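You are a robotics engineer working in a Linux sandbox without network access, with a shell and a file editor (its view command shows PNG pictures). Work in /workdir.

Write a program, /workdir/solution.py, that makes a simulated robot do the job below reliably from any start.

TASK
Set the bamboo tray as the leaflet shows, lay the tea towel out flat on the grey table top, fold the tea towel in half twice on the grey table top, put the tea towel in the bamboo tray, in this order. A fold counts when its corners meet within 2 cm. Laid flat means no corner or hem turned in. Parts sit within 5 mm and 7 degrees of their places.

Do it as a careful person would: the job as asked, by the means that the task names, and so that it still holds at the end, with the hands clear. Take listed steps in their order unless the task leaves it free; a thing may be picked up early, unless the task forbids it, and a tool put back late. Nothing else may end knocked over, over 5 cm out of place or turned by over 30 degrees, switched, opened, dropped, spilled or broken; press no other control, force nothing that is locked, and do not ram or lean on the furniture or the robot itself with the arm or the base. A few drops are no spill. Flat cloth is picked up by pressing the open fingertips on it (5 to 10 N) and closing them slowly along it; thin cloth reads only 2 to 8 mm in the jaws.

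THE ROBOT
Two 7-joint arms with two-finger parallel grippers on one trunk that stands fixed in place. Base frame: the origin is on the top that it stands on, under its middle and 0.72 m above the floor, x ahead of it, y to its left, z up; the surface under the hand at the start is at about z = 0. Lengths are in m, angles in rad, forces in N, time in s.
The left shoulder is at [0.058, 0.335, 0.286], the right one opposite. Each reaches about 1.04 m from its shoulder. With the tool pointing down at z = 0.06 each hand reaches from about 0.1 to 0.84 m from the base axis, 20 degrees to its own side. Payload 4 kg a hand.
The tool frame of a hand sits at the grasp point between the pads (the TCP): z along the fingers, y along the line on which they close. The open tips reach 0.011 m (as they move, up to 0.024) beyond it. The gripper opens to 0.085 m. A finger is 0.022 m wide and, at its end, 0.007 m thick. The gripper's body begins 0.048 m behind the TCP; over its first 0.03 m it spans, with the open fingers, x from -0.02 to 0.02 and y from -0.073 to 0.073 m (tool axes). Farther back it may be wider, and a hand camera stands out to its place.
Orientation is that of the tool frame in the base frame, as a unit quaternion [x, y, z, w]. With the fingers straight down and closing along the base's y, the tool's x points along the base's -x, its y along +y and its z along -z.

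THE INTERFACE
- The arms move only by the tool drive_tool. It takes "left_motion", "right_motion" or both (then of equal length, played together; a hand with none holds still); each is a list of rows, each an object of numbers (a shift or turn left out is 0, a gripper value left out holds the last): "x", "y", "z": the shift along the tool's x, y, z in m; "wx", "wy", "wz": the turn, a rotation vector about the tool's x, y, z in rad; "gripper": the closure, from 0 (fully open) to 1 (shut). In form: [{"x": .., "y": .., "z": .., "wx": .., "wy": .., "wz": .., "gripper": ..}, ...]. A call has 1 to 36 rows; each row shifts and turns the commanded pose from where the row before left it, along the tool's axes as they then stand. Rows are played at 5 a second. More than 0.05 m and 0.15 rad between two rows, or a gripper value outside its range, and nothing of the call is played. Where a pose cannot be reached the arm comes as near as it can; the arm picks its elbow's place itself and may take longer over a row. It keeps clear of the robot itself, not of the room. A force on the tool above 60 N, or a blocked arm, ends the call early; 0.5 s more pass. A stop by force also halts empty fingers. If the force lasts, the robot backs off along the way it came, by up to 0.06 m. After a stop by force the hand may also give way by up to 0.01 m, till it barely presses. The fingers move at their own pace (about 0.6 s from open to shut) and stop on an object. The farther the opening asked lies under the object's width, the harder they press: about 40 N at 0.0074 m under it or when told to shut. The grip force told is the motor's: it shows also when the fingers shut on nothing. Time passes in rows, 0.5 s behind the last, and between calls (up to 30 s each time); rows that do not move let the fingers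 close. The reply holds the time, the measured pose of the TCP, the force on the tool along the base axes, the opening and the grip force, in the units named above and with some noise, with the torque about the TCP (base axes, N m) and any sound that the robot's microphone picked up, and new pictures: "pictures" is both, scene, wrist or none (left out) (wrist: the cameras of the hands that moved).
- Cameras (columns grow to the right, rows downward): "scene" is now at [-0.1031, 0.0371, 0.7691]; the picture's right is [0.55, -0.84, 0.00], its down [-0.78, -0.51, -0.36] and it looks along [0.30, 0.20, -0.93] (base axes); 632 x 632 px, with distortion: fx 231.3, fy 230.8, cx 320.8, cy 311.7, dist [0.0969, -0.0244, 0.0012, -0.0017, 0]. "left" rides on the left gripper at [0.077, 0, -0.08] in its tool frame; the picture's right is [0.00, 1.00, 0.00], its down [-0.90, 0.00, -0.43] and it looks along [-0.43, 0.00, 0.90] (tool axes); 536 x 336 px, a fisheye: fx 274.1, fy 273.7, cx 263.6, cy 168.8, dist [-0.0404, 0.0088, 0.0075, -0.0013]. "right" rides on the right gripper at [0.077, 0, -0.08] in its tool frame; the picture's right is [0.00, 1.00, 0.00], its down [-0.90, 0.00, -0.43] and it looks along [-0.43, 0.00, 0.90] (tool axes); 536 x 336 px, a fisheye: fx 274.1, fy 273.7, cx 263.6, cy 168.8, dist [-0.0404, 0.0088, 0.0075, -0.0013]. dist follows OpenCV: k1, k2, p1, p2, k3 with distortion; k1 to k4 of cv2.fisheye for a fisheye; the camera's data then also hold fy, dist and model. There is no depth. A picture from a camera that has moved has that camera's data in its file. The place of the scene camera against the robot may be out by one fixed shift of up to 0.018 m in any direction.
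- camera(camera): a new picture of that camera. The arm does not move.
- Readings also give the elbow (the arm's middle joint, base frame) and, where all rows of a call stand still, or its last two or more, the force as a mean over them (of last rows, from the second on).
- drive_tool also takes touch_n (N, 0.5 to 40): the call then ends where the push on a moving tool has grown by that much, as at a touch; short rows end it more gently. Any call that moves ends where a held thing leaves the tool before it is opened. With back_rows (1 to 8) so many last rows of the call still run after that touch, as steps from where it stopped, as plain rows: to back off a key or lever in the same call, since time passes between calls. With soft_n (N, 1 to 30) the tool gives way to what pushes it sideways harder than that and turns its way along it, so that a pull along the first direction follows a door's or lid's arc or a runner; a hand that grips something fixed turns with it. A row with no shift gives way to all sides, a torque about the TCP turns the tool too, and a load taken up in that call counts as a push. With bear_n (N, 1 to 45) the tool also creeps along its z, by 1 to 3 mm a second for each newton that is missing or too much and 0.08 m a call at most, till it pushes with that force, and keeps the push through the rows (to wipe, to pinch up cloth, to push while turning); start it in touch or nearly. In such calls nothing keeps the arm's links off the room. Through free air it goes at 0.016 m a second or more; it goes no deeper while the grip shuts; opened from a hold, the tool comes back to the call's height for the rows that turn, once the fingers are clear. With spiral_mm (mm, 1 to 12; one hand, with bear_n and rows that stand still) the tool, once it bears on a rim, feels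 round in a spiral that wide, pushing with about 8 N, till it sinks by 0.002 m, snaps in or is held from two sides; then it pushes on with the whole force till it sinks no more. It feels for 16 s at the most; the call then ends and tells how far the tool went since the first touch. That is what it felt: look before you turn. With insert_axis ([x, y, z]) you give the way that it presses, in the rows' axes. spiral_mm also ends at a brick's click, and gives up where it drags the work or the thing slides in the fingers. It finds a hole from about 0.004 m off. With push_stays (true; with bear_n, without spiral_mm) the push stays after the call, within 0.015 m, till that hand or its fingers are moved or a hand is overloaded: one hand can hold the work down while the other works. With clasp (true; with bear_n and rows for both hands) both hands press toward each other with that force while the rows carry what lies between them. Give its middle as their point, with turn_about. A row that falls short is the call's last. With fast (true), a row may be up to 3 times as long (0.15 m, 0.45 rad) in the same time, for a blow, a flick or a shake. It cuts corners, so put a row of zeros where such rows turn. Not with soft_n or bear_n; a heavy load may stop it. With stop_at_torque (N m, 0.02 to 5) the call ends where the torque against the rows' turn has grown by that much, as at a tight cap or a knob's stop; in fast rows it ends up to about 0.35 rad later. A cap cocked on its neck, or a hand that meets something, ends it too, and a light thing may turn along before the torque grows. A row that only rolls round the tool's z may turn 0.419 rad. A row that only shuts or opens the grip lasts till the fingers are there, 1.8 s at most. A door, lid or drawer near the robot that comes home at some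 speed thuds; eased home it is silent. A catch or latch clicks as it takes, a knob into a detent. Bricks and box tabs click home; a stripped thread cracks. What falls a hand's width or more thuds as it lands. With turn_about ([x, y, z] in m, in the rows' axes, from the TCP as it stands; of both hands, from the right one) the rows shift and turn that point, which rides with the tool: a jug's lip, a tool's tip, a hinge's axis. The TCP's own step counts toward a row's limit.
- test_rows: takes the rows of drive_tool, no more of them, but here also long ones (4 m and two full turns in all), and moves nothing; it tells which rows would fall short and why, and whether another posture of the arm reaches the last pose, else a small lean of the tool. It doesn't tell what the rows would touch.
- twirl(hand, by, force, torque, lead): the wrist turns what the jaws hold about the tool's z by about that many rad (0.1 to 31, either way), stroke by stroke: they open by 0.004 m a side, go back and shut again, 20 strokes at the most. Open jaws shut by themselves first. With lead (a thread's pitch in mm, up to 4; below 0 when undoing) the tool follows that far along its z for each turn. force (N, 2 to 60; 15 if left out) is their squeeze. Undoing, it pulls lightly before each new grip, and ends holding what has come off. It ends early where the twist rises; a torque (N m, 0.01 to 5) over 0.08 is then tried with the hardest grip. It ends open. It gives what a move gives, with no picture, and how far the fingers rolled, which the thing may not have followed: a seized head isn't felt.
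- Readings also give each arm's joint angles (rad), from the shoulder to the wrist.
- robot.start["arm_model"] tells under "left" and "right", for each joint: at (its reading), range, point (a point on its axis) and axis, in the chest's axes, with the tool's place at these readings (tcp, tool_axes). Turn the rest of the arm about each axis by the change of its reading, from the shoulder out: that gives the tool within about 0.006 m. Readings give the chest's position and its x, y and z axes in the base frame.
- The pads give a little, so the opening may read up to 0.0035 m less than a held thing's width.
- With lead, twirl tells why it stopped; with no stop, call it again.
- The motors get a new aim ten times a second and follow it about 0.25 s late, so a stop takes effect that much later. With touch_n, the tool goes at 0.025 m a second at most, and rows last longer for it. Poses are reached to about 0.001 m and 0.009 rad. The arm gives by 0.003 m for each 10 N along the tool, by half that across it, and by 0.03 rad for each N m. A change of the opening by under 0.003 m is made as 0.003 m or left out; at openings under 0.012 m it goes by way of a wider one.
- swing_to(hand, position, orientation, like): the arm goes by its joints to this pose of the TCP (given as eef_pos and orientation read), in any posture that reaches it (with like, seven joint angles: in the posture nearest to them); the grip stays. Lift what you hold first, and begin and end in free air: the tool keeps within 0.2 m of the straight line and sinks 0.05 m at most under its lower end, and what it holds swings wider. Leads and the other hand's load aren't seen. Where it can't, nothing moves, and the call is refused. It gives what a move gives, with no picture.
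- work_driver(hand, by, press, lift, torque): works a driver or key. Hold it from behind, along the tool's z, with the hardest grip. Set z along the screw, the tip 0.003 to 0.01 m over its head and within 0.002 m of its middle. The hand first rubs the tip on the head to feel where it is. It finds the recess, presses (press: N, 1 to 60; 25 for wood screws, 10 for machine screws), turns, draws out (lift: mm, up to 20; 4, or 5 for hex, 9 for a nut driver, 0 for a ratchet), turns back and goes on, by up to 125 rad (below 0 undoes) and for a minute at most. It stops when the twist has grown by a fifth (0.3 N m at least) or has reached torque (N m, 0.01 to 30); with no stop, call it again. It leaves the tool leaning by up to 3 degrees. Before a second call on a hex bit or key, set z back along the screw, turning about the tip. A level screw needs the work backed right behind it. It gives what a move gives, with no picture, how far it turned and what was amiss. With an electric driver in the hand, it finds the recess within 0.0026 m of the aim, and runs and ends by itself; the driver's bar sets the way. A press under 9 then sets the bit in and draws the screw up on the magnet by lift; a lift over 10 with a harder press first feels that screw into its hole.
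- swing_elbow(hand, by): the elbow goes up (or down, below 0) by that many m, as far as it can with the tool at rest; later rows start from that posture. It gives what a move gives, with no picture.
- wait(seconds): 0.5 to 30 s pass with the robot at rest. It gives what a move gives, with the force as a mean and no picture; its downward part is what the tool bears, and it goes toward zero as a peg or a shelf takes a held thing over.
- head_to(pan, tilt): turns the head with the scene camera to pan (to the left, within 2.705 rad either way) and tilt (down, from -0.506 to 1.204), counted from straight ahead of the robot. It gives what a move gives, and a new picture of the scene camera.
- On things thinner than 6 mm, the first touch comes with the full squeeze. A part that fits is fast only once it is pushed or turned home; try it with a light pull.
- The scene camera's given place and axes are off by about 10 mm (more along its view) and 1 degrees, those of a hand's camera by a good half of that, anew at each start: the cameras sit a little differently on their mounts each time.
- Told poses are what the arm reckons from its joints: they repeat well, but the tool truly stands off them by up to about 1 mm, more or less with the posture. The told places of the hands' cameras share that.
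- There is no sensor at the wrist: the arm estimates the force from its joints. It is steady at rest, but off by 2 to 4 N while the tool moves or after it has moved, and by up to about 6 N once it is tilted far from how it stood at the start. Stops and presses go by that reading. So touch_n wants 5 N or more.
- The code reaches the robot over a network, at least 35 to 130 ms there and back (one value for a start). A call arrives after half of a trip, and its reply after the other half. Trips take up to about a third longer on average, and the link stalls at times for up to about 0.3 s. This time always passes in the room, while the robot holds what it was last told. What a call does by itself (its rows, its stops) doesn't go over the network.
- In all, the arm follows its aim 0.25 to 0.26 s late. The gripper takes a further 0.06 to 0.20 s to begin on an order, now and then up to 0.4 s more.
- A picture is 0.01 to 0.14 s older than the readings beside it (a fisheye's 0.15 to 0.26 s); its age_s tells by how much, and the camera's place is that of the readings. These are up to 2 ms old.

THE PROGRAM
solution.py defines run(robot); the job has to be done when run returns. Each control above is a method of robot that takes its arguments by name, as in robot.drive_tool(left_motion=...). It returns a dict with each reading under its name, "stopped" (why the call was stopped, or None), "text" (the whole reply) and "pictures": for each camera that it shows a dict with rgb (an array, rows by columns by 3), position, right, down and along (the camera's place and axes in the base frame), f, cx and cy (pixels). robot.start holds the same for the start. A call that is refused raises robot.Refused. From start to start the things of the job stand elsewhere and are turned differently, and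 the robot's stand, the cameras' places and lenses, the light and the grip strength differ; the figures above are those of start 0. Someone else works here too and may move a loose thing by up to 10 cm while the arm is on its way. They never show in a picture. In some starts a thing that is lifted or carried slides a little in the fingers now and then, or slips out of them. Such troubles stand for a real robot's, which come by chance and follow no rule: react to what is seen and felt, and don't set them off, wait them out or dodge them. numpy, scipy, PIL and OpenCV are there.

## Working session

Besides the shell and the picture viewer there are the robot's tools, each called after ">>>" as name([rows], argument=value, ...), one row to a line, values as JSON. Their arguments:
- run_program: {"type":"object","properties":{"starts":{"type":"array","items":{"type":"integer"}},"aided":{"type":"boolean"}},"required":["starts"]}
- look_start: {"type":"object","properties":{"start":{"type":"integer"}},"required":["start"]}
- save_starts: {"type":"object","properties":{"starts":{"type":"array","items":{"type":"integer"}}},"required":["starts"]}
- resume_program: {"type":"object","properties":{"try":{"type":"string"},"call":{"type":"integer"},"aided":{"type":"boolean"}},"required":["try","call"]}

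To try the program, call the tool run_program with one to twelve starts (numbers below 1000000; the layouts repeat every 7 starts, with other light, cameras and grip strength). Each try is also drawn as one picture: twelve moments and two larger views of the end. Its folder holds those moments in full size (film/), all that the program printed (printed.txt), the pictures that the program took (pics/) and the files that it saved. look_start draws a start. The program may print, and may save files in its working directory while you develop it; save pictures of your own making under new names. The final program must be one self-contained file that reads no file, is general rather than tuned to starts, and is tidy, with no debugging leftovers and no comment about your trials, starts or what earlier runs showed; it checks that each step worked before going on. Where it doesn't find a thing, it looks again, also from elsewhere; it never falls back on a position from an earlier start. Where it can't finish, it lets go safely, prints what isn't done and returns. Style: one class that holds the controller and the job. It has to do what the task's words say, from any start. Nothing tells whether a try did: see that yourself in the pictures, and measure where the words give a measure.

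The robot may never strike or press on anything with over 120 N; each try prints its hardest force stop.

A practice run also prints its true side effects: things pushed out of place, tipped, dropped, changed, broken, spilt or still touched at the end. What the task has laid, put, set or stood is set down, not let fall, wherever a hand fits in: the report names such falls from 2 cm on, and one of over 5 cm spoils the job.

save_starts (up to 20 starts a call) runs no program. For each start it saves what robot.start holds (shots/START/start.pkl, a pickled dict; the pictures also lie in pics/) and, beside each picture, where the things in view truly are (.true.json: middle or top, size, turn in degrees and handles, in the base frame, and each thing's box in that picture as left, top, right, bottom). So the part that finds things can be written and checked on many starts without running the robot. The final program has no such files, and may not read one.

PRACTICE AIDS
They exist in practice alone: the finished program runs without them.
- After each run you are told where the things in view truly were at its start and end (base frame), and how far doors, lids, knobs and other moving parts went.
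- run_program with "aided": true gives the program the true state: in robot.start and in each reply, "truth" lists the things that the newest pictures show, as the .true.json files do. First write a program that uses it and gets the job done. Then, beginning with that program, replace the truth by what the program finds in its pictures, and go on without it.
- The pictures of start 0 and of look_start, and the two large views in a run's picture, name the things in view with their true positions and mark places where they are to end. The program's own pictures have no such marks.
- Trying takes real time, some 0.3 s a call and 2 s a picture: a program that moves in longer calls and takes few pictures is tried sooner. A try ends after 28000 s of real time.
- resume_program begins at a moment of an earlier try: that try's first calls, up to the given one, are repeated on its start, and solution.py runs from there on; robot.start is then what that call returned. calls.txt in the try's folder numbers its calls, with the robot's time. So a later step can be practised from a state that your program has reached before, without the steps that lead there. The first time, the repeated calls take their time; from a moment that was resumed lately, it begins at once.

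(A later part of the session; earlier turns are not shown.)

```bash
cd /workdir && cat src/55_spread.py src/60_fold.py src/80_job.py
```

```text
    # ------------------------------------------------------------------ spreading the towel

    def park(self, *hands):
        """Takes the hands up and out of the way."""
        spots = {"left": self.over(0.68, 0.34, 0.33), "right": self.over(0.0, -0.15, 0.3, -45)}
        ways = {}
        for hand in hands:
            pose = self.here(hand)
            ways[hand] = [self.reachable(hand, self.pose(pose, max(pose[2], 0.2), pose[3], pose[4:])), spots[hand]]
        self.follow(ways, opening=0.085)
        for hand in hands:
            if abs(self.state[hand + "_joint angles"][2]) > 0.9:
                self.swing(hand, spots[hand])

    def see_towel(self):
        """The map of the free part of the table, or None if the towel doesn't show there."""
        middle = self.spot(0.31, 0.2)
        if self.on_table(self.here("left"))[0] < 0.6 or self.here("left")[2] < 0.3:
            self.park("left")
        self.rise("right", 0.15)
        self.move("right", self.viewpoint("right", self.lifted(middle, 0), 0.36, self.edge[0]), opening=0.085)
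        return self.towel_map(self.look("right"), middle, 0.34)

    def can_pinch(self, hand, point, yaw):
        pose = self.reachable(hand, self.pose(point, 0.024, yaw), level=True)
        points = self.hand_points(pose, self.PINCH)
        off_board = np.abs(self.turned(points[points[:, 2] < 0.01, :2] - self.board[:2], -self.board[2])) > self.BOARD + 0.005
        return off_board.any(1).all() and self.clearance(points) > 0.006 and self.posture(hand, pose) is not None

    def pinch(self, poses):
        """Presses the open fingertips on the cloth and closes them slowly along it; False if a hand has none."""
        def at(*heights):
            return {hand: [self.reachable(hand, self.pose(pose, z, pose[3]), level=z < 0.1) for z in heights]
                    for hand, pose in poses.items()}

        self.follow(at(0.2, 0.07, 0.038), opening=self.PINCH)
        self.follow(at(0.027), step=0.004, touch_n=5)
        closing = [{"gripper": self.closure(width)} for width in np.linspace(self.PINCH, 0, 5)[1:]]
        self.drive({hand: [{}] * 3 + closing + [{}] for hand in poses}, bear_n=8)
        self.follow({hand: [self.raised(self.here(hand), 0.008)] for hand in poses})
        if all(self.has_cloth(hand) for hand in poses):
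            return True
        self.let_go(list(poses))
        return False

    def has_cloth(self, hand):
        return 0.0012 < self.width(hand) < 0.03

    def let_go(self, hands, opening=0.04):
        """Opens the fingers a little and draws them back along their length."""
        self.set_opening(hands, opening, rows=2)
        self.follow({hand: [self.here(hand) - np.r_[0.05 * self.tool_axes(self.here(hand))[:, 2], 0, 0, 0]]
                     for hand in hands}, step=0.02)

    def comb_out(self, forward):
        """Lets go of a hem just above the table, and brushes its pinched ends forward with the rear fingers."""
        self.set_opening(HANDS, 0.02, rows=2)
        ways = {}
        for hand in HANDS:
            pose = self.here(hand)
            ways[hand] = [self.reachable(hand, self.pose(pose[:2] + ahead * forward, z, pose[3]))
                          for ahead, z in ((0.008, 0.034), (0.033, 0.034), (0.037, 0.075))]
        self.follow(ways, step=0.01)

    def tips_at(self, hand, point, z, yaw):
        """A pose within reach that has the lowest edge of the shut fingertips at this point and height."""
        pose = self.reachable(hand, self.pose(point, z + 0.024, yaw))
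        axes = self.tool_axes(pose)
        pose[:3] = self.lifted(point, z + np.abs(axes[2, :2]) @ [0.011, 0.007]) - self.tip_reach(0) * axes[:, 2]
        return pose

    def smooth(self, corners, across):
        """Strokes both ends of a long hem outward with the shut fingers, and presses its corners flat."""
        ways = {}
        for hand, (corner, other) in (("right", corners), ("left", corners[::-1])):
            inward = self.heading(self.bearing(other - corner))
            start, end = corner + 0.04 * across + 0.08 * inward, corner + 0.016 * (across + inward)
            ways[hand] = [self.tips_at(hand, point, z, self.bearing(inward) + 0.6)
                          for point, z in ((start, 0.06), (start, 0.0055), (end, 0.0055), (end, 0.06))]
        self.follow({hand: way[:1] for hand, way in ways.items()}, opening=0)
        self.follow({hand: way[1:3] for hand, way in ways.items()}, step=0.01)
        self.drive({hand: [{}] * 5 for hand in HANDS}, bear_n=8)
        self.follow({hand: way[3:] for hand, way in ways.items()}, step=0.02)

    def trail(self, hand):
        """Lays the towel that hangs from one hand across the free table, so that it trails behind the hand."""
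        pose = self.here(hand)
        way = [self.pose(pose, max(pose[2], 0.3), pose[3], pose[4:]), self.over(0.15, 0.02, 0.41, 45),
               self.over(0.18, 0.05, 0.36, 45), self.over(0.31, 0.21, 0.2, 45), self.over(0.42, 0.36, 0.036, 45)]
        self.move(hand, *(self.reachable(hand, pose) for pose in way), step=0.03)
        self.let_go([hand])

    def fetch_towel(self):
        """Finds the towel anywhere on the table, and brings it by one corner high over the tray to the free table."""
        self.park("right")
        self.rise("left", 0.25)
        for along, inward in ((0.89, 0.4), (0.85, 0.15), (0.6, 0.25), (0.85, 0.6), (0.3, 0.3), (0.1, 0.3)):
            target = self.spot(along, inward)
            towel = self.towel_map(self.look_at("left", self.lifted(target, 0), 0.27, self.edge[0]), target, 0.3)
            if towel is not None and len(towel["dots"]) > 5:
                break
        else:
            raise RuntimeError("the tea towel was not found")
        middle = towel["dots"].mean(0)
        grips = [(1 + corner + np.linalg.norm(point - middle), point, self.bearing(way) + np.pi / 2)
                 for point, way, _, corner in zip(*self.hem_points(towel, 0.018))]
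        grips += [(np.linalg.norm(point - middle), point, self.bearing(point - middle)) for point in self.rim_points(towel)]
        for _, point, yaw in sorted(grips, key=lambda grip: -grip[0]):
            outward = self.bearing(point - self.foot("left"))
            yaw = outward + self.wrap(2 * (yaw - outward - 0.5)) / 2 + 0.5
            if self.can_pinch("left", point, yaw):
                break
        else:
            raise RuntimeError("the tea towel lies out of reach")
        if self.pinch({"left": self.pose(point, 0, yaw)}):
            along, inward = self.on_table(middle)
            way = [self.pose(point, 0.1, yaw), self.pose((point + middle) / 2, 0.3, yaw - 0.5),
                   self.over(along - 0.02, inward - 0.05, 0.48, 30), self.over(along - 0.07, 0.18, 0.49),
                   self.over(0.4, 0.11, 0.49)]
            self.move("left", *(self.reachable("left", pose) for pose in way))
            self.trail("left")

    def pair(self, middle, z, direction, span, skew):
        """Poses for both hands on a line through the middle, the left one toward the direction, cameras inward."""
        half = span / 2 * self.heading(direction)
        return {"left": self.reachable("left", self.pose(middle + half, z, direction + np.pi + skew)),
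                "right": self.reachable("right", self.pose(middle - half, z, direction + skew))}

    def follow_pairs(self, *pairs, **options):
        return self.follow({hand: [pair[hand] for pair in pairs] for hand in HANDS}, **options)

    def choose_grips(self, towel, avoided, chance):
        """The middle, direction, span and skew of the two grips that promise to open the towel best, or None.

        The ends of a long stretch of one hem are best, and more so if laying it down doesn't turn the towel over.
        """
        grips = list(zip(*self.hem_points(towel, 0.015))) + [(point, 0, -1, False) for point in self.rim_points(towel)]
        grips = [grip for grip in grips if np.all(np.abs(self.on_table(grip[0]) - [0.285, 0.222]) < 0.217)]
        slant, options = self.edge[0] + np.pi / 4, []
        for (first, way, hem, corner), (second, _, other_hem, other_corner) in combinations(grips, 2):
            span, direction = np.linalg.norm(first - second), slant + self.wrap(2 * (self.bearing(first - second) - slant)) / 2
            score = 0.45 * span
            if hem == other_hem >= 0:
                same_side_up = (way @ self.heading(direction + np.pi / 2) > 0) == (span < self.LONG_SPAN)
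                score = span + 0.06 * corner + 0.06 * other_corner + 0.03 * same_side_up
            score -= 0.06 * sum(np.linalg.norm(point - place) < 0.05 for point in (first, second) for place in avoided)
            if span > 0.15:
                options.append((score + chance * self.random.random(), (first + second) / 2, direction, span))
        for score, middle, direction, span in sorted(options, key=lambda option: -option[0])[:80]:
            skew = 0.45 * (span < 0.225)
            if all(self.can_pinch(hand, pose[:2], pose[3])
                   for hand, pose in self.pair(middle, 0.024, direction, span, skew).items()):
                self.note('grips',score,self.on_table(middle),np.degrees(direction-self.edge[0]),span)
                return middle, direction, span, skew
        return None

    def lay_out(self, middle, direction, span, skew):
        """Lifts the towel with both hands, pulls it taut between them and lays it down behind them."""
        if not self.pinch(self.pair(middle, 0.024, direction, span, skew)):
            return
        centre, slant = self.spot(0.3, 0.18), self.edge[0] + np.pi / 4
        self.follow_pairs(self.pair(middle, 0.12, direction, span, skew),
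                          self.pair((middle + centre) / 2, 0.28, (direction + slant) / 2, span, skew),
                          self.pair(centre, 0.4, slant, span, skew))
        if all(self.has_cloth(hand) for hand in HANDS):
            self.follow_pairs(self.pair(centre, 0.4, slant, 0.44, skew), step=0.002, touch_n=5)
        span = np.linalg.norm(self.here("left")[:2] - self.here("right")[:2]) - 0.006
        self.note('span',span,self.width('left'),self.width('right'))
        if span > self.LONG_SPAN:
            inward = 0.357 - span / 2
            start, end, direction, drop = self.spot(0.11, inward), self.spot(0.4, inward), np.pi / 2, 0.27
        else:
            start, end, direction, drop = self.spot(0.29, -0.02), self.spot(0.29, 0.357), 0, 0.35
        if all(self.has_cloth(hand) for hand in HANDS):
            way = [(0, drop + 0.04), (0.1, drop + 0.01), (0.3, 0.85 * drop), (0.7, 0.4 * drop), (1, 0.034)]
            self.follow_pairs(*(self.pair(start + part * (end - start), z, self.edge[0] + direction, span, skew)
                                for part, z in way), step=0.03)
        self.lay_down(self.heading(self.bearing(end - start)))

    def lay_down(self, forward):
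        """Ends a move with both hands; where one has lost its hold, the other lays the towel down by itself."""
        holders = [hand for hand in HANDS if self.has_cloth(hand)]
        if len(holders) == 2 and self.here("left")[2] < 0.05:
            self.comb_out(forward)
            return True
        idle = [hand for hand in HANDS if hand not in holders[:1]]
        self.let_go(idle)
        self.park(*idle)
        for hand in holders[:1]:
            self.trail(hand)
        return False

    def lies_ready(self, towel):
        """Whether the towel lies open on the free table, with its long sides across the table's edge."""
        if towel is None or not self.lies_open(towel):
            return False
        along, inward = self.on_table(self.towel_corners(towel, self.margins(towel))).T
        self.note('ready',along,inward)
        return 0.108 < along.min() < along.max() < 0.455 and 0.0 < inward.min() < inward.max() < 0.42 \
            and np.ptp(inward) > np.ptp(along) + 0.04

    def spread_towel(self):
        """Picks the towel up and lays it down till it lies flat; gives its map."""
        avoided = []
        for attempt in range(20):
            towel = self.see_towel()
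            if self.lies_ready(towel):
                corners, across = self.towel_corners(towel, self.margins(towel)), self.towel_axes(towel)[0]
                self.smooth(corners[0], across)
                self.smooth(corners[1], -across)
                towel = self.see_towel()
                if self.lies_ready(towel) and self.turned_in(towel) < 0.011 + 0.0003 * attempt:
                    return towel
            stuck = towel is None or (attempt % 6 == 5 and len(towel["dots"]) < 0.7 * np.prod(self.LATTICE))
            grips = None if stuck else self.choose_grips(towel, avoided, 0.01 * attempt)
            if grips is None:
                self.fetch_towel()
                avoided = []
            else:
                self.lay_out(*grips)
                avoided = [self.here(hand)[:2] for hand in HANDS]
        raise RuntimeError("the tea towel could not be laid flat")

    # ------------------------------------------------------------------ folding the towel

    def drawn_along(self, towel, points, across):
        """Where these points of the flat towel are now that the pinches have drawn it toward the hands."""
        before, after = [], []
        for hand in HANDS:
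            tcp = self.here(hand)[:2]
            close = self.towel_map(self.look(hand), tcp, 0.16)
            for dot in [] if close is None else close["dots"]:
                old = towel["dots"][np.linalg.norm(dot - 0.012 * across - towel["dots"], axis=1).argmin()]
                if (tcp - dot) @ across > 0.03 and np.linalg.norm(dot - tcp) < 0.14:
                    before.append(old)
                    after.append(dot)
        if len(before) < 4:
            return points + 0.015 * across
        middle = np.mean(before, 0)

        def moved(places, shift):
            return middle + shift[:2] + self.turned(places - middle, shift[2])

        fit = least_squares(lambda shift: (moved(before, shift) - after).ravel(), np.zeros(3), loss="cauchy", f_scale=0.002)
        return moved(points, fit.x)

    def fold_lengthwise(self, towel, margins):
        """Takes the long hem next to the tray over to the other one with both hands; False if they got no hold."""
        corners, (across, lengthwise) = self.towel_corners(towel, margins), self.towel_axes(towel)
        ends = {"left": (1, -lengthwise), "right": (0, lengthwise)}
        if not self.pinch({hand: self.pose(corners[1, end] + 0.045 * inward - 0.016 * across, 0, self.bearing(inward))
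                           for hand, (end, inward) in ends.items()}):
            return False
        corners, ways = self.drawn_along(towel, corners, across), {}
        self.note('corners',self.on_table(corners))
        for hand, (end, inward) in ends.items():
            start, line = self.here(hand), corners[0, end] - corners[1, end]
            way = line * (1 - 2 * (start[:2] - corners[1, end]) @ line / (line @ line)) - 0.004 * across
            ways[hand] = [self.reachable(hand, self.pose(start[:2] + part * way, z, start[3], lean * across))
                          for part, z, lean in ((0.1, 0.06, 0), (0.3, 0.11, 0), (0.5, 0.13, 0.1), (0.75, 0.108, 0.22),
                                                (0.93, 0.062, 0.31), (1, 0.033, 0.31))]
        self.follow(ways, step=0.02)
        strip = self.see_towel() if self.lay_down(-across) else None
        self.mark('LAID')
        if strip is not None:
            corners = np.array([self.outer_corner(strip, (0, end)) for end in (0, 1)])
            self.note('outer',self.on_table(corners))
            if np.linalg.norm(corners[1] - corners[0]) > 0.32:
                self.smooth(corners, across)
        return True

    def tipped(self, point, z, way, lean):
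        """A pose for the right hand, tipped by lean degrees along the way, with the fingers closing along it."""
        return self.pose(point, z, self.bearing(way) - np.pi / 2, np.radians(lean) * way)

    def grip_overhang(self, point, way, opening):
        """Grips all layers where the towel stands out over the table's edge, on the line through this point.

        The lower fingertip feels for the edge and stays close to it while the fingers shut, to scoop up what droops.
        """
        def at(tips, z, lean, width):
            reach = self.tip_reach(width) * np.sin(np.radians(lean)) - width / 2 * np.cos(np.radians(lean))
            return self.tipped(self.at_edge(point, way, tips - reach), z, way, lean)

        self.rise("right", 0.12)
        self.move("right", at(-0.09, 0.12, 45, opening), at(-0.05, 0.012, 78, opening), opening=opening)
        self.move("right", at(-0.003, 0.0065, 78, opening), step=0.012)
        self.move("right", at(0.007, 0.0065, 78, opening), step=0.002, touch_n=7)
        felt = self.on_table(self.here("right"))[1] - self.on_table(at(0, 0.0065, 78, opening))[1]
        self.note('felt',felt)
        self.move("right", at(felt - 0.002, 0.0065, 78, 0), step=0.0015, opening=0, gradually=True)
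        self.set_opening(["right"], 0)
        if self.has_cloth("right"):
            self.move("right", self.raised(self.here("right"), 0.012))
            return True
        self.set_opening(["right"], opening)
        self.move("right", at(-0.05, 0.012, 78, opening), at(-0.09, 0.12, 45, opening))
        return False

    def at_edge(self, point, way, inward):
        """The point, moved along the way till it is so far in from the table's edge."""
        return point + way * (inward - self.on_table(point)[1]) / (way @ self.heading(self.edge[0] + np.pi / 2))

    def fold_crosswise(self, strip, margins):
        """Draws the strip's end a little over the table's edge, grips it there and takes it to the other end."""
        for _ in range(3):
            across, lengthwise = self.towel_axes(strip)
            near, far = self.strip_corners(strip, margins)
            end, yaw = near + 0.05 * across, self.bearing(-lengthwise)
            start, goal = (self.pose(place + 0.02 * across + 0.06 * lengthwise, 0, yaw)
                           for place in (end, self.at_edge(end, lengthwise, -self.OVERHANG)))
            self.slide(start, [goal], 4)
            strip = self.see_towel()
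            if strip is None or min(strip["lattice"].shape[:2]) < 3:
                return
            near, far = self.strip_corners(strip, margins)
            lengthwise = self.heading(self.bearing(far - near))
            across = self.turned(lengthwise, -np.pi / 2)
            end = near + 0.05 * across
            self.note('cross',self.on_table(near),self.on_table(far),self.on_table(end))
            if abs(self.on_table(end)[1] + self.OVERHANG) < 0.006 and self.grip_overhang(end, lengthwise, 0.05):
                break
        else:
            return
        start = self.here("right")[:2]
        goal = far + 0.05 * across - (0.031 + (start - near) @ lengthwise) * lengthwise
        way = [(0.05, 0.05, 60), (0.23, 0.13, 40), (0.6, 0.18, 15), (0.87, 0.135, 0), (0.95, 0.075, 0), (1, 0.036, 0)]
        self.move("right", *(self.tipped(start + part * (goal - start), z, lengthwise, lean) for part, z, lean in way), step=0.02)
        self.let_go(["right"])

    def strip_corners(self, strip, margins):
        """The open corners of the once folded towel, as if its near end didn't droop over the table's edge."""
        unseen = (max(self.LATTICE) - strip["lattice"].shape[1]) * self.PITCH
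        return self.towel_corners(strip, np.array([margins[0, ::-1], margins[1] + [unseen, 0]]))[0]

    def stow(self, packet):
        """Turns the packet's open end over the table's edge, grips it there and draws it into the tray's recess."""
        self.find_tray()
        self.park("left")
        axes, low, high = self.towel_bounds(packet)
        middle, inward = (low + high) / 2 @ axes, self.heading(self.edge[0] + np.pi / 2)
        goal = self.spot(0.27, (high - low)[1] / 2 - self.OVERHANG)
        self.slide(self.pose(middle, 0, self.bearing(-axes[1])),
                   [self.pose((middle + goal) / 2, 0, self.edge[0]), self.pose(goal + 0.03 * inward, 0, self.bearing(inward)),
                    self.pose(goal, 0, self.bearing(inward))], 4)
        packet = self.see_towel()
        if packet is None:
            return
        (across, lengthwise), low, high = self.towel_bounds(packet)
        self.note('stow',self.on_table(low[1]*lengthwise+high[0]*across),high-low)
        if not self.grip_overhang((high[0] - 0.048) * across + low[1] * lengthwise, lengthwise, 0.065):
            return
        start = self.here("right")[:2]
        way = self.heading(self.tray[2])
        line = [(0.135, 0.23, 65), (0.125, 0.175, 65), (0.065, 0.16, 65), (-0.015, 0.105, 62), (-0.045, 0.07, 55),
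                (-0.07, 0.04, 45)]
        line = [self.tipped(self.on_tray(self.RECESS + [x, -0.015]), z, way, lean) for x, z, lean in line]
        halfway = self.heading(self.bearing(way + lengthwise))
        if self.move("right", self.tipped(start + 0.015 * lengthwise, 0.08, lengthwise, 70),
                     self.tipped(start + 0.085 * lengthwise, 0.19, lengthwise, 65),
                     self.tipped(self.on_tray(self.RECESS - [0.185, 0.03]), 0.23, halfway, 65), line[0]):
            self.move("right", *line[1:], step=0.02)
        self.let_go(["right"], 0.025)

    def see_recess(self):
        """The map of the tray's recess, or None unless the towel lies all inside the tray."""
        middle = self.on_tray(self.RECESS)
        self.rise("right", 0.2)
        self.move("right", self.viewpoint("right", self.lifted(middle, 0), 0.28, self.tray[2]), opening=0.085)
        towel = self.towel_map(self.look("right"), middle, 0.24, 0.012)
        if towel is None or not towel["stripes"].any():
            return None
        places = np.abs(self.turned(towel["points"][towel["stripes"]] - self.tray[:2], -self.tray[2]))
        self.note('recess',self.TRAY-np.percentile(places, 99.8, axis=0))
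        return towel if np.all(np.percentile(places, 99.8, axis=0) < self.TRAY) else None

    def fold_and_stow(self):
        """Takes the towel from any state through all its steps; False as soon as one has not worked."""
        for _ in range(4):
            towel = self.spread_towel()
            margins = self.margins(towel)
            self.mark('FLAT')
            if self.fold_lengthwise(towel, margins):
                break
        (back, front), (near, far) = margins
        width, length = self.PITCH * np.sort(self.LATTICE)
        strip = self.see_towel()
        self.mark('FOLD1')
        if not self.is_folded(strip, (width / 2, length), {(0, 0): (front, near), (0, 1): (front, far)}):
            return False
        self.fold_crosswise(strip, margins)
        packet = self.see_towel()
        self.mark('FOLD2')
        if not self.is_folded(packet, (width / 2, length / 2), {(0, 1): (back, near)}):
            return False
        self.stow(packet)
        packet = self.see_recess()
        self.mark('STOWED')
        return self.is_folded(packet, (length / 2, width / 2), {(0, 0): (near, back)})

    # ------------------------------------------------------------------ the job

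    def survey(self):
        """Finds the table's edge and the tray, and calibrates both hand cameras on the tray."""
        view = self.look("scene")
        if not (self.spot_tray(view) and self.spot_edge(view)):
            raise RuntimeError("the tray or the table's edge was not found")
        self.move("left", self.raised(self.here("left"), 0.05), self.reachable("left", self.over(0.82, 0.36, 0.34)))
        self.calibrate("right", [(-0.1, 0.02, 0.18, -1.6), (0.04, 0.12, 0.13, -0.8), (-0.09, 0.12, 0.13, 0),
                                 (0.02, 0.1, 0.13, 0.9), (-0.14, 0.18, 0.2, 1.7)])
        self.move("right", self.over(0.02, -0.08, 0.3, -45))
        self.calibrate("left", [(0.0, 0.0, 0.18, 1.7), (0.08, 0.11, 0.11, 1.0), (-0.02, 0.11, 0.11, 0),
                                (0.12, 0.04, 0.16, -1.2), (-0.06, 0.11, 0.11, -2.2), (-0.14, 0.08, 0.18, -3.0)])
        self.note('CAL',self.tray,self.mounts['left'],self.mounts['right'])

    def set_tray(self):
        self.search_parts("cup", self.spot(0.3, 0.14))
        for name in self.PARTS:
            self.set_part(name)

    def clear_table(self):
        """Measures the table's edge and slides the empty board out of the way; gives where it lay."""
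        self.move("left", self.raised(self.here("left"), 0.05), self.reachable("left", self.over(0.75, 0.33, 0.3)))
        views = [self.look_at("right", self.lifted(self.spot(along, 0.08), 0), 0.22, self.edge[0] + 1.5) for along in (0.2, 0.4)]
        if not self.fit_edge(views):
            raise RuntimeError("the table's edge could not be measured")
        home = self.board = self.find_board(self.spot(0.28, 0.14))
        self.note('edge',self.edge,home)
        self.move_board(np.r_[self.spot(-0.01, 0.125), self.edge[0]])
        return home

    def put_away_towel(self):
        for _ in range(4):
            self.fetch_towel()
            if self.fold_and_stow():
                return
        raise RuntimeError("the tea towel could not be folded neatly and stowed")

    def do_job(self):
        self.survey()
        self.set_tray()
        home = self.clear_table()
        self.robot.towel = True; self.mark('TRAYDONE')
        self.put_away_towel()
        self.board = self.find_board(self.board)
        self.move_board(home)
        self.park("right")
```

```bash
cd /workdir && cat src/25_table.py src/30_tray.py src/35_rings.py src/40_board.py
```

```text
    # ------------------------------------------------------------------ the table

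    def spot(self, along, inward):
        """The point so far along the table's free edge, counted from the robot, and so far in from that edge."""
        return self.turned(np.stack([along, np.add(inward, self.edge[1])], -1), self.edge[0])

    def on_table(self, points):
        """The inverse of spot."""
        return self.turned(np.asarray(points)[..., :2], -self.edge[0]) - [0, self.edge[1]]

    def over(self, along, inward, z, yaw=0.0, lean=0.0, toward=0.0):
        """A pose given on the table, with its angles in degrees from the free edge's direction."""
        yaw, toward = self.edge[0] + np.radians([yaw, toward])
        return self.pose(self.spot(along, inward), z, yaw, np.radians(lean) * self.heading(toward))

    def spot_edge(self, view):
        """Finds the table's free edge roughly: the longest straight step to the dark floor, on the robot's right."""
        points = self.grid(np.array([0.45, 0.0]), 0.6, 0.005)
        shade = self.brightness(self.sample(view, self.lifted(points, 0)))
        slopes = np.nan_to_num(np.stack([ndimage.gaussian_filter(shade, 1, order=o) for o in ((0, 1), (1, 0))], -1))
        lines = []
        for angle in np.radians(np.arange(0, 90, 0.5)):
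            inward = self.heading(angle + np.pi / 2)
            votes, bounds = np.histogram(points @ inward, 50, (-0.7, -0.2), weights=np.tanh(10 * slopes @ inward))
            lines.append((votes.max(), angle, bounds[votes.argmax()] + 0.005))
        self.edge = np.array(max(lines)[1:])
        return max(lines)[0] > 100

    def fit_edge(self, views):
        """Measures the free edge closely; False if it doesn't show as a straight line."""
        along = np.arange(0.1, 0.7, 0.01)
        normals = np.tile(self.heading(self.edge[0] + np.pi / 2), (len(along), 1))
        for reach in (0.06, 0.008):
            points = self.lifted(self.spot(along, 0 * along), 0)
            edges = [self.edge_points(view, self.brightness, points, normals, reach) for view in views]
            found = np.vstack([places[clear, :2] for places, clear in edges])
            if len(found) < 20:
                return False
            fit = least_squares(lambda edge: found @ self.heading(edge[0] + np.pi / 2) - edge[1], self.edge,
                                loss="cauchy", f_scale=reach / 8)
            self.edge = fit.x
        return np.median(np.abs(fit.fun)) < 0.002

    def table_colour(self, view):
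        """The colour that the grey table top has in this picture."""
        along, inward = np.meshgrid(np.arange(-0.1, 0.95, 0.01), np.arange(0.01, 0.46, 0.01))
        colours = self.sample(view, self.lifted(self.spot(along, inward), 0)).reshape(-1, 3)
        colours = colours[np.isfinite(colours).all(1)]
        warmth = self.warmth(colours)
        return np.median(colours[warmth <= np.percentile(warmth, 25) + 0.01], axis=0)

    # ------------------------------------------------------------------ the tray

    def on_tray(self, points, tray=None):
        tray = self.tray if tray is None else tray
        return tray[:2] + self.turned(points, tray[2])

    def spot_tray(self, view):
        """Finds the tray roughly by its colour, and its end with the wells by their shade."""
        points = self.grid(np.array([0.45, 0.2]), 0.65, 0.003)
        warmth = self.warmth(self.sample(view, self.lifted(points, 0.012)))
        tray = self.best_rectangle(warmth - np.nanpercentile(warmth, 30) > 0.15, points, self.TRAY)
        if tray is None:
            return False

        def likeness(candidate):
            if self.tray is not None:
                return np.cos(candidate[2] - self.tray[2])
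            return sum(self.ring_scores([view], self.on_tray(well, candidate), 0.012, self.BLOCK, [radius])[1].max()
                       for well, radius in zip(self.WELLS, self.WELL_RADII))

        self.tray = max((tray, tray + [0, 0, np.pi]), key=likeness)
        return True

    def tray_edges(self, view, reach, wells):
        """Edges of the tray's outline and of the given wells: tray points, normals, camera rays and weights."""
        position, axes = self.camera_frame(view)
        eye = self.turned(position[:2] - self.tray[:2], -self.tray[2])
        features = []
        for normal in self.heading(np.arange(4) * np.pi / 2):
            side = normal * self.TRAY + np.outer(np.linspace(-0.9, 0.9, 25), self.turned(normal, np.pi / 2) * self.TRAY)
            top = np.where(side[:, 1] > 0.07, self.BLOCK, self.RIM) * ((eye - side) @ normal < 0)
            features.append((side, top, np.tile(normal, (25, 1)), lambda colours: -self.warmth(colours), 0.15))
        circle = self.heading(np.arange(40) * np.pi / 20)
        for well in wells:
            features.append((self.WELLS[well] + self.WELL_RADII[well] * circle, self.BLOCK, circle, self.brightness, 1))
        edges = []
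        for points, z, normals, shade, weight in features:
            found, clear = self.edge_points(view, shade, self.lifted(self.on_tray(points), z),
                                            self.turned(normals, self.tray[2]), reach)
            weights = weight / np.linalg.norm(found - position, axis=1)
            edges.append(np.column_stack([self.lifted(points, z), normals, (found - position) @ axes, weights])[clear])
        return np.split(np.vstack(edges), [3, 5, 8], axis=1)

    def fit_tray(self, views, wells, calibrate=False):
        """Fits the tray's place, and if asked the camera's mount, to its edges; False if they don't agree."""
        camera = views[0]["camera"]

        def misses(values, edges):
            parts = []
            for view, (points, normals, rays, weights) in zip(views, edges):
                position, axes = self.camera_frame(view, values[3:] if calibrate else None)
                rays = rays @ axes.T
                found = position[:2] + rays[:, :2] * (points[:, 2:] - position[2]) / rays[:, 2:]
                offsets = self.turned(found - values[:2], -values[2]) - points[:, :2]
                parts.append((offsets * normals).sum(1) * weights[:, 0])
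            return np.concatenate(parts + [0.05 * values[3:]])

        for reach in (0.025, 0.012, 0.006, 0.004, 0.003):
            edges = [self.tray_edges(view, reach, wells if reach < 0.01 else ()) for view in views]
            if sum(len(points) for points, *_ in edges) < 25 * len(views):
                return False
            fit = least_squares(misses, np.r_[self.tray, self.mounts[camera] if calibrate else []], args=(edges,),
                                loss="soft_l1", f_scale=reach / 5)
            self.tray = fit.x[:3]
            if calibrate:
                self.mounts[camera] = fit.x[3:]
        return np.median(np.abs(fit.fun)) < 0.003

    def calibrate(self, hand, sights):
        """Finds how the hand's camera sits on its mount, from views of the empty wells."""
        for _ in range(3):
            self.swing(hand, self.viewpoint(hand, self.lifted(self.tray[:2], 0), 0.28, self.tray[2] - 0.3))
            if self.spot_tray(self.look(hand)):
                views = [self.look_at(hand, self.lifted(self.on_tray(target), self.BLOCK), distance, self.tray[2] + yaw)
                         for *target, distance, yaw in sights]
                if self.fit_tray(views, range(4), calibrate=True):
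                    return
            self.mounts[hand] = np.zeros(6)
            self.spot_tray(self.look("scene"))
        raise RuntimeError("the tray's wells could not be measured")

    def find_tray(self, wells=()):
        """Finds the tray anew from above."""
        for distance, turn in ((0.22, -1.2), (0.32, -0.3), (0.32, 1.0), (0.32, -2.0)):
            view = self.look_at("left", self.lifted(self.on_tray([0, 0.02]), 0), distance, self.edge[0] + turn)
            if self.spot_tray(view) and self.fit_tray([view], wells):
                return
        raise RuntimeError("the tray was not found")

    # ------------------------------------------------------------------ round parts

    def ring_scores(self, views, centre, reach, z, radii, tint=None):
        """Points round the centre, and for each how well circles about it at height z follow edges in all views."""
        pitch = 0.001
        margin = round(max(radii) / pitch) + 4
        points = self.grid(centre, reach + margin * pitch, pitch)
        offsets = self.grid(np.zeros(2), margin * pitch, pitch)
        ring = sum(np.exp(-0.5 * ((np.linalg.norm(offsets, axis=-1) - radius) / (0.8 * pitch)) ** 2) for radius in radii)
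        ring = (ring / ring.sum()).astype(np.float32)
        kernels = np.moveaxis(self.heading(2 * self.bearing(offsets)), -1, 0).astype(np.float32) * ring
        total, seen = 0, 0
        for view in views:
            colours = np.log(self.sample(view, self.lifted(points, z)) + 15)
            if tint is not None:
                colours = (colours @ np.float32(tint))[..., None]
            gx, gy = (ndimage.gaussian_filter(colours, (0.8, 0.8, 0), order=order) for order in ((0, 1, 0), (1, 0, 0)))
            energy = (gx * gx + gy * gy).sum(-1)
            strongest = ndimage.maximum_filter(np.nan_to_num(energy), 5)
            weight = 1 / (strongest + 0.03 * np.sqrt(strongest) + 1e-6)
            for part, kernel in zip((gx * gx - gy * gy, 2 * gx * gy), kernels):
                total = total + cv2.filter2D(np.nan_to_num(part.sum(-1) * weight), -1, kernel)
            seen = seen + cv2.filter2D(np.isfinite(energy).astype(np.float32), -1, ring)
        inner = np.s_[margin:-margin, margin:-margin]
        return points[inner], (total / np.maximum(seen, 0.6 * len(views)))[inner]

    @staticmethod
    def peak(points, scores):
        """The place and the height of the highest score."""
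        top = points.reshape(-1, 2)[scores.argmax()]
        weights = np.maximum(scores - 0.8 * scores.max(), 0) * (np.linalg.norm(points - top, axis=-1) < 0.003) + 1e-12
        return np.average(points, (0, 1), np.dstack([weights] * 2)), scores.max()

    def part_scores(self, views, name, foot, reach):
        part = self.PARTS[name]
        return self.ring_scores(views, foot, reach, foot[2] + part["rim"], part["rings"], part.get("tint"))

    def part_near(self, views, name, foot, reach=0.008):
        """Where the part's foot stands if that is close to the given place, else None."""
        place, score = self.peak(*self.part_scores(views, name, foot, reach))
        self.note('near',name,place-foot[:2],score)
        return np.r_[place, foot[2]] if score > 0.22 and np.abs(place - foot[:2]).max() < reach - 0.002 else None

    def seat_of(self, name):
        part = self.PARTS[name]
        return np.r_[self.on_tray(self.WELLS[part["well"]]), part["seat"]]

    def free_wells(self):
        return [well for well in range(4) if all(self.PARTS[name]["well"] != well for name in self.placed)]

    def standing(self):
        """The foot of each part that is known to stand somewhere."""
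        return {**self.loose, **{name: self.seat_of(name) for name in self.placed}}

    def find_parts(self, target, wanted):
        """Looks round the target from three sides for the parts that are not yet placed, the plainest first."""
        yaw = self.bearing(target - self.foot("left"))
        views = [self.look_at("left", self.lifted(target, 0.03), 0.24, yaw + turn) for turn in (1.4, 0, -1.4)]
        self.loose = {}
        for name in ("lid", "timer", "cup", "bowl", "jar", "infuser"):
            if name in self.placed:
                continue
            finds = []
            for z in (0.0, self.FLOOR):
                points, scores = self.part_scores(views, name, self.lifted(target, z), 0.2)
                for other, foot in self.standing().items():
                    apart = self.PARTS[name]["rings"][0] + self.PARTS[other]["rings"][0] - 0.012
                    scores[np.linalg.norm(points - foot[:2], axis=-1) < apart] = 0
                place, score = self.peak(points, scores)
                finds.append((score, *place, z))
            self.note('find',name,*max(finds))
            if max(finds)[0] > 0.25:
                self.loose[name] = np.array(max(finds)[1:])
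        return wanted in self.loose

    def search_parts(self, wanted, last_seen):
        """Finds the part: near where it was last seen, else anywhere on the free table."""
        others = [self.spot(along, inward) for along, inward in ((0.3, 0.14), (0.55, 0.2), (0.2, 0.3), (0.45, 0.3))]
        if not any(self.find_parts(target[:2], wanted) for target in [last_seen] + others):
            raise RuntimeError(f"the {wanted} was not found standing on the table")

    def hand_points(self, pose, width):
        """Points on the fingers, the gripper's body and its camera."""
        gap, tip = width / 2, self.tip_reach(width)
        slices = [(0.011, gap, tip), (0.011, gap + 0.007, tip), (0.011, gap + 0.016, tip - 0.038),
                  (0.02, 0.6 * gap + 0.042, -0.042), (0.02, 0.073, -0.05), (0.035, 0.035, -0.05), (0.035, 0, -0.05)]
        points = [[x, y, z] for half, out, z in slices for x in (-half, 0, half) for y in (-out, out)]
        points += [[x, y, -0.065] for x in (0.055, 0.08, 0.1) for y in (-0.022, 0, 0.022)]
        return pose[:3] + np.array(points) @ self.tool_axes(pose).T

    def clearance(self, points, but=()):
        """The least gap between the points and the tray's rim or a standing part."""
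        inside = np.abs(self.turned(points[:, :2] - self.tray[:2], -self.tray[2])) - self.TRAY
        gaps = [np.maximum(np.abs(inside.max(1) + 0.005) - 0.005, points[:, 2] - self.RIM)]
        for name, foot in self.standing().items():
            if name not in but:
                part = self.PARTS[name]
                gaps.append(np.maximum(np.linalg.norm(points[:, :2] - foot[:2], axis=1) - part["rings"][0],
                                       points[:, 2] - foot[2] - part["height"]))
        return np.min(gaps)

    def roomy_yaw(self, tcp, width, liked, but=()):
        """The yaw near the liked one that leaves the left hand the most room at this place."""
        def merit(turn):
            pose = self.pose(tcp, tcp[2], liked + turn)
            twist = abs(self.wrap(pose[3] - self.outward("left", pose)))
            return min(self.clearance(self.hand_points(pose, width), but), 0.012) - 0.002 * abs(turn) - (twist > 2.7)

        return liked + max(np.radians(np.arange(-180, 180, 10)), key=merit)

    def carrying_height(self, start, end):
        """How high a carried part's foot has to be to pass from start to end."""
        way = np.linspace(start[:2], end[:2], 40)
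        tops = [foot[2] + self.PARTS[other]["height"] for other, foot in self.standing().items()
                if np.linalg.norm(way - foot[:2], axis=1).min() < self.PARTS[other]["rings"][0] + 0.05]
        return max(tops + [self.RIM]) + 0.02

    def rise(self, hand, z):
        pose = self.here(hand)
        self.move(hand, self.reachable(hand, self.pose(pose, max(z, pose[2]), pose[3], pose[4:])), step=0.03)

    def pick_part(self, name):
        """Grips the part where it stands; gives its foot's place in the tool's axes, or None if it isn't held."""
        part, foot = self.PARTS[name], self.loose.pop(name)
        opening = min(0.085, part["grip"] + 0.024)
        above = part["height"] - part["depth"] + self.tip_reach(part["grip"])
        yaw = self.roomy_yaw(foot + above * UP, opening, self.tray[2] - 0.5)
        hover = self.pose(foot[:2] - 0.012 * self.heading(yaw), max(0.11, foot[2] + part["height"] + 0.055), yaw)
        self.rise("left", 0.15)
        self.move("left", self.pose(hover, 0.15, yaw), hover, opening=opening)
        foot = self.part_near([self.look("left")], name, foot)
        if foot is None:
            return None
        self.move("left", self.pose(foot, hover[2] - 0.012, yaw))
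        if not self.move("left", self.pose(foot, foot[2] + above, yaw), step=0.005, touch_n=7):
            return None
        self.set_opening(["left"], 0, rows=4)
        if not self.holds(name):
            self.set_opening(["left"], opening, rows=2)
            return None
        pose = self.here("left")
        return (foot - pose[:3]) @ self.tool_axes(pose) * [1, 0, 1]

    def holds(self, name):
        return abs(self.width("left") - self.PARTS[name]["grip"]) < 0.004

    def carry(self, held, yaw, *feet, **options):
        """Takes the foot of the held part through these places."""
        axes = self.tool_axes(self.pose((0, 0), 0, yaw))
        return self.move("left", *(np.r_[foot - axes @ held, yaw, 0, 0] for foot in feet), **options)

    def lower(self, held, yaw, foot):
        """Lowers the held part toward this place till it touches; gives how far above the place that was."""
        self.carry(held, yaw, foot - 0.006 * UP, step=0.002, touch_n=5)
        return self.here("left")[2] - held[2] - foot[2]

    def mouth_for(self, view, name):
        """The middle of the well or vessel that takes the part, if it shows where it is expected."""
        part, seat = self.PARTS[name], self.seat_of(name)
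        if "into" in part:
            foot = self.part_near([view], part["into"], self.seat_of(part["into"]))
            return None if foot is None else foot + self.PARTS[part["into"]]["height"] * UP
        place, score = self.peak(*self.ring_scores([view], seat, 0.008, self.BLOCK, [self.WELL_RADII[part["well"]]]))
        self.note('well',name,place-seat[:2],score)
        return np.r_[place, self.BLOCK] if score > 0.3 and np.abs(place - seat[:2]).max() < 0.006 else None

    def place_part(self, name, held):
        """Carries the held part to its seat and lets it go there; failing that, sets it down in the tray."""
        part = self.PARTS[name]
        below = [other for other in self.placed if self.PARTS[other]["well"] == part["well"]]
        top = max([self.RIM] + [self.PARTS[other]["seat"] + self.PARTS[other]["height"] for other in below])
        for _ in range(3):
            seat = self.seat_of(name)
            yaw = self.roomy_yaw(seat + held[2] * UP, part["grip"] + 0.02, self.tray[2], below)
            beside = self.on_tray(self.WELLS[part["well"]] - [0.01, 0.085])
            high = max(self.carrying_height(self.here("left"), beside), top + 0.02)
            self.rise("left", high + held[2])
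            self.carry(held, yaw, self.lifted(beside, high), self.lifted(beside, top + 0.02), step=0.03)
            mouth = self.mouth_for(self.look("left"), name)
            if mouth is not None or not self.holds(name):
                break
            self.find_tray()
        if mouth is not None and self.holds(name):
            self.carry(held, yaw, self.lifted(mouth[:2], top + 0.02), mouth + 0.014 * UP, step=0.02)
            allowed = min(0.55 * (mouth[2] - seat[2]), 0.008)
            short = self.lower(held, yaw, self.lifted(mouth[:2], seat[2]))
            self.note('short',name,short)
            if allowed < short < mouth[2] - seat[2] + 0.006 and self.holds(name):
                self.drive({"left": [{}, {}]}, bear_n=8, spiral_mm=3)
                short = self.here("left")[2] - held[2] - seat[2]
                self.note('short',name,short,self.state['stopped'])
            if not -0.004 < short < allowed and self.holds(name):
                self.set_aside(held, yaw, top)
        self.set_opening(["left"], part["grip"] + 0.02, rows=3)

    def set_aside(self, held, yaw, top):
        """Sets the held part down in the tray's recess, from where it can be gripped anew."""
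        self.rise("left", top + 0.03 + held[2])
        self.find_tray()
        spot = self.lifted(self.on_tray(self.RECESS), self.FLOOR)
        self.carry(held, yaw, spot + 0.12 * UP, spot + 0.03 * UP)
        self.lower(held, yaw, spot)

    def is_seated(self, name):
        """Looks at the part from close above, and at the tray from afar."""
        part, seat, yaw = self.PARTS[name], self.seat_of(name), self.here("left")[3]
        high = max(0.135, seat[2] + part["height"] + 0.06)
        self.rise("left", high)
        for turn in (0, 1.5):
            facing = yaw - turn * np.sign(self.wrap(yaw - self.outward("left", self.here("left"))))
            self.move("left", self.pose(seat[:2] - 0.012 * self.heading(facing), high, facing), opening=0.085)
            view = self.look("left")
            self.find_tray([well for well in self.free_wells() if well != part["well"]])
            seat = self.seat_of(name)
            foot = self.part_near([view], name, seat)
            if foot is not None and np.linalg.norm(foot - seat) < 0.0045:
                return True
        return False

    def set_part(self, name):
        last_seen = self.spot(0.3, 0.14)
        for _ in range(6):
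            if name not in self.loose:
                self.rise("left", 0.18)
                self.search_parts(name, last_seen)
            last_seen = self.loose[name]
            held = self.pick_part(name)
            if held is not None:
                self.place_part(name, held)
                last_seen = self.here("left")
                if self.is_seated(name):
                    self.placed.append(name)
                    return
        raise RuntimeError(f"the {name} could not be set in its place")

    def note(self, *a):
        log('NOTE', *[x if isinstance(x, str) else r3(x, 4) for x in a])

    def mark(self, tag):
        rep(self, tag)

    # ------------------------------------------------------------------ the parts board

    def slide(self, start, way, force):
        """Sets the right hand's open fingertips on something flat and takes it along through the way's poses."""
        self.move("right", self.raised(start, 0.1), self.raised(start, 0.04), opening=0.085)
        self.move("right", start, step=0.004, touch_n=5)
        self.drive({"right": [{}, {}]}, bear_n=force)
        z = self.here("right")[2]
        self.move("right", *(self.pose(pose, z, pose[3]) for pose in way), step=0.02, bear_n=force)
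        self.rise("right", 0.07)

    def find_board(self, expected):
        """The middle and turn of the empty board, which is darker and browner than the table."""
        for distance, turn in ((0.25, -1.4), (0.33, -0.6), (0.33, 0.6)):
            target = self.spot(max(self.on_table(expected)[0], 0.12), 0.14)
            view = self.look_at("right", self.lifted(target, 0), distance, self.edge[0] + turn)
            points = self.grid(target, 0.36, 0.002)
            colours = self.sample(view, self.lifted(points, self.FLOOR))
            warmth = self.warmth(colours) - self.warmth(self.table_colour(view))
            board = self.best_rectangle((warmth > 0.045) & (warmth < 0.16), points, self.BOARD)
            if board is not None:
                return np.r_[board[:2], self.edge[0] + self.wrap(2 * (board[2] - self.edge[0])) / 2]
        raise RuntimeError("the parts board was not found")

    def move_board(self, goal):
        """Slides the board to the goal (x, y, yaw), by its end that is farther from the robot."""
        for _ in range(4):
            start, end = (self.pose(place[:2] + 0.07 * self.heading(place[2]), 0, place[2]) for place in (self.board, goal))
            self.slide(start, [end], 12)
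            self.board = self.find_board(goal)
            self.note('board',self.board,goal)
            if np.linalg.norm(self.board[:2] - goal[:2]) < 0.02 and abs(self.board[2] - goal[2]) < 0.2:
                return
        raise RuntimeError("the parts board could not be slid")
```

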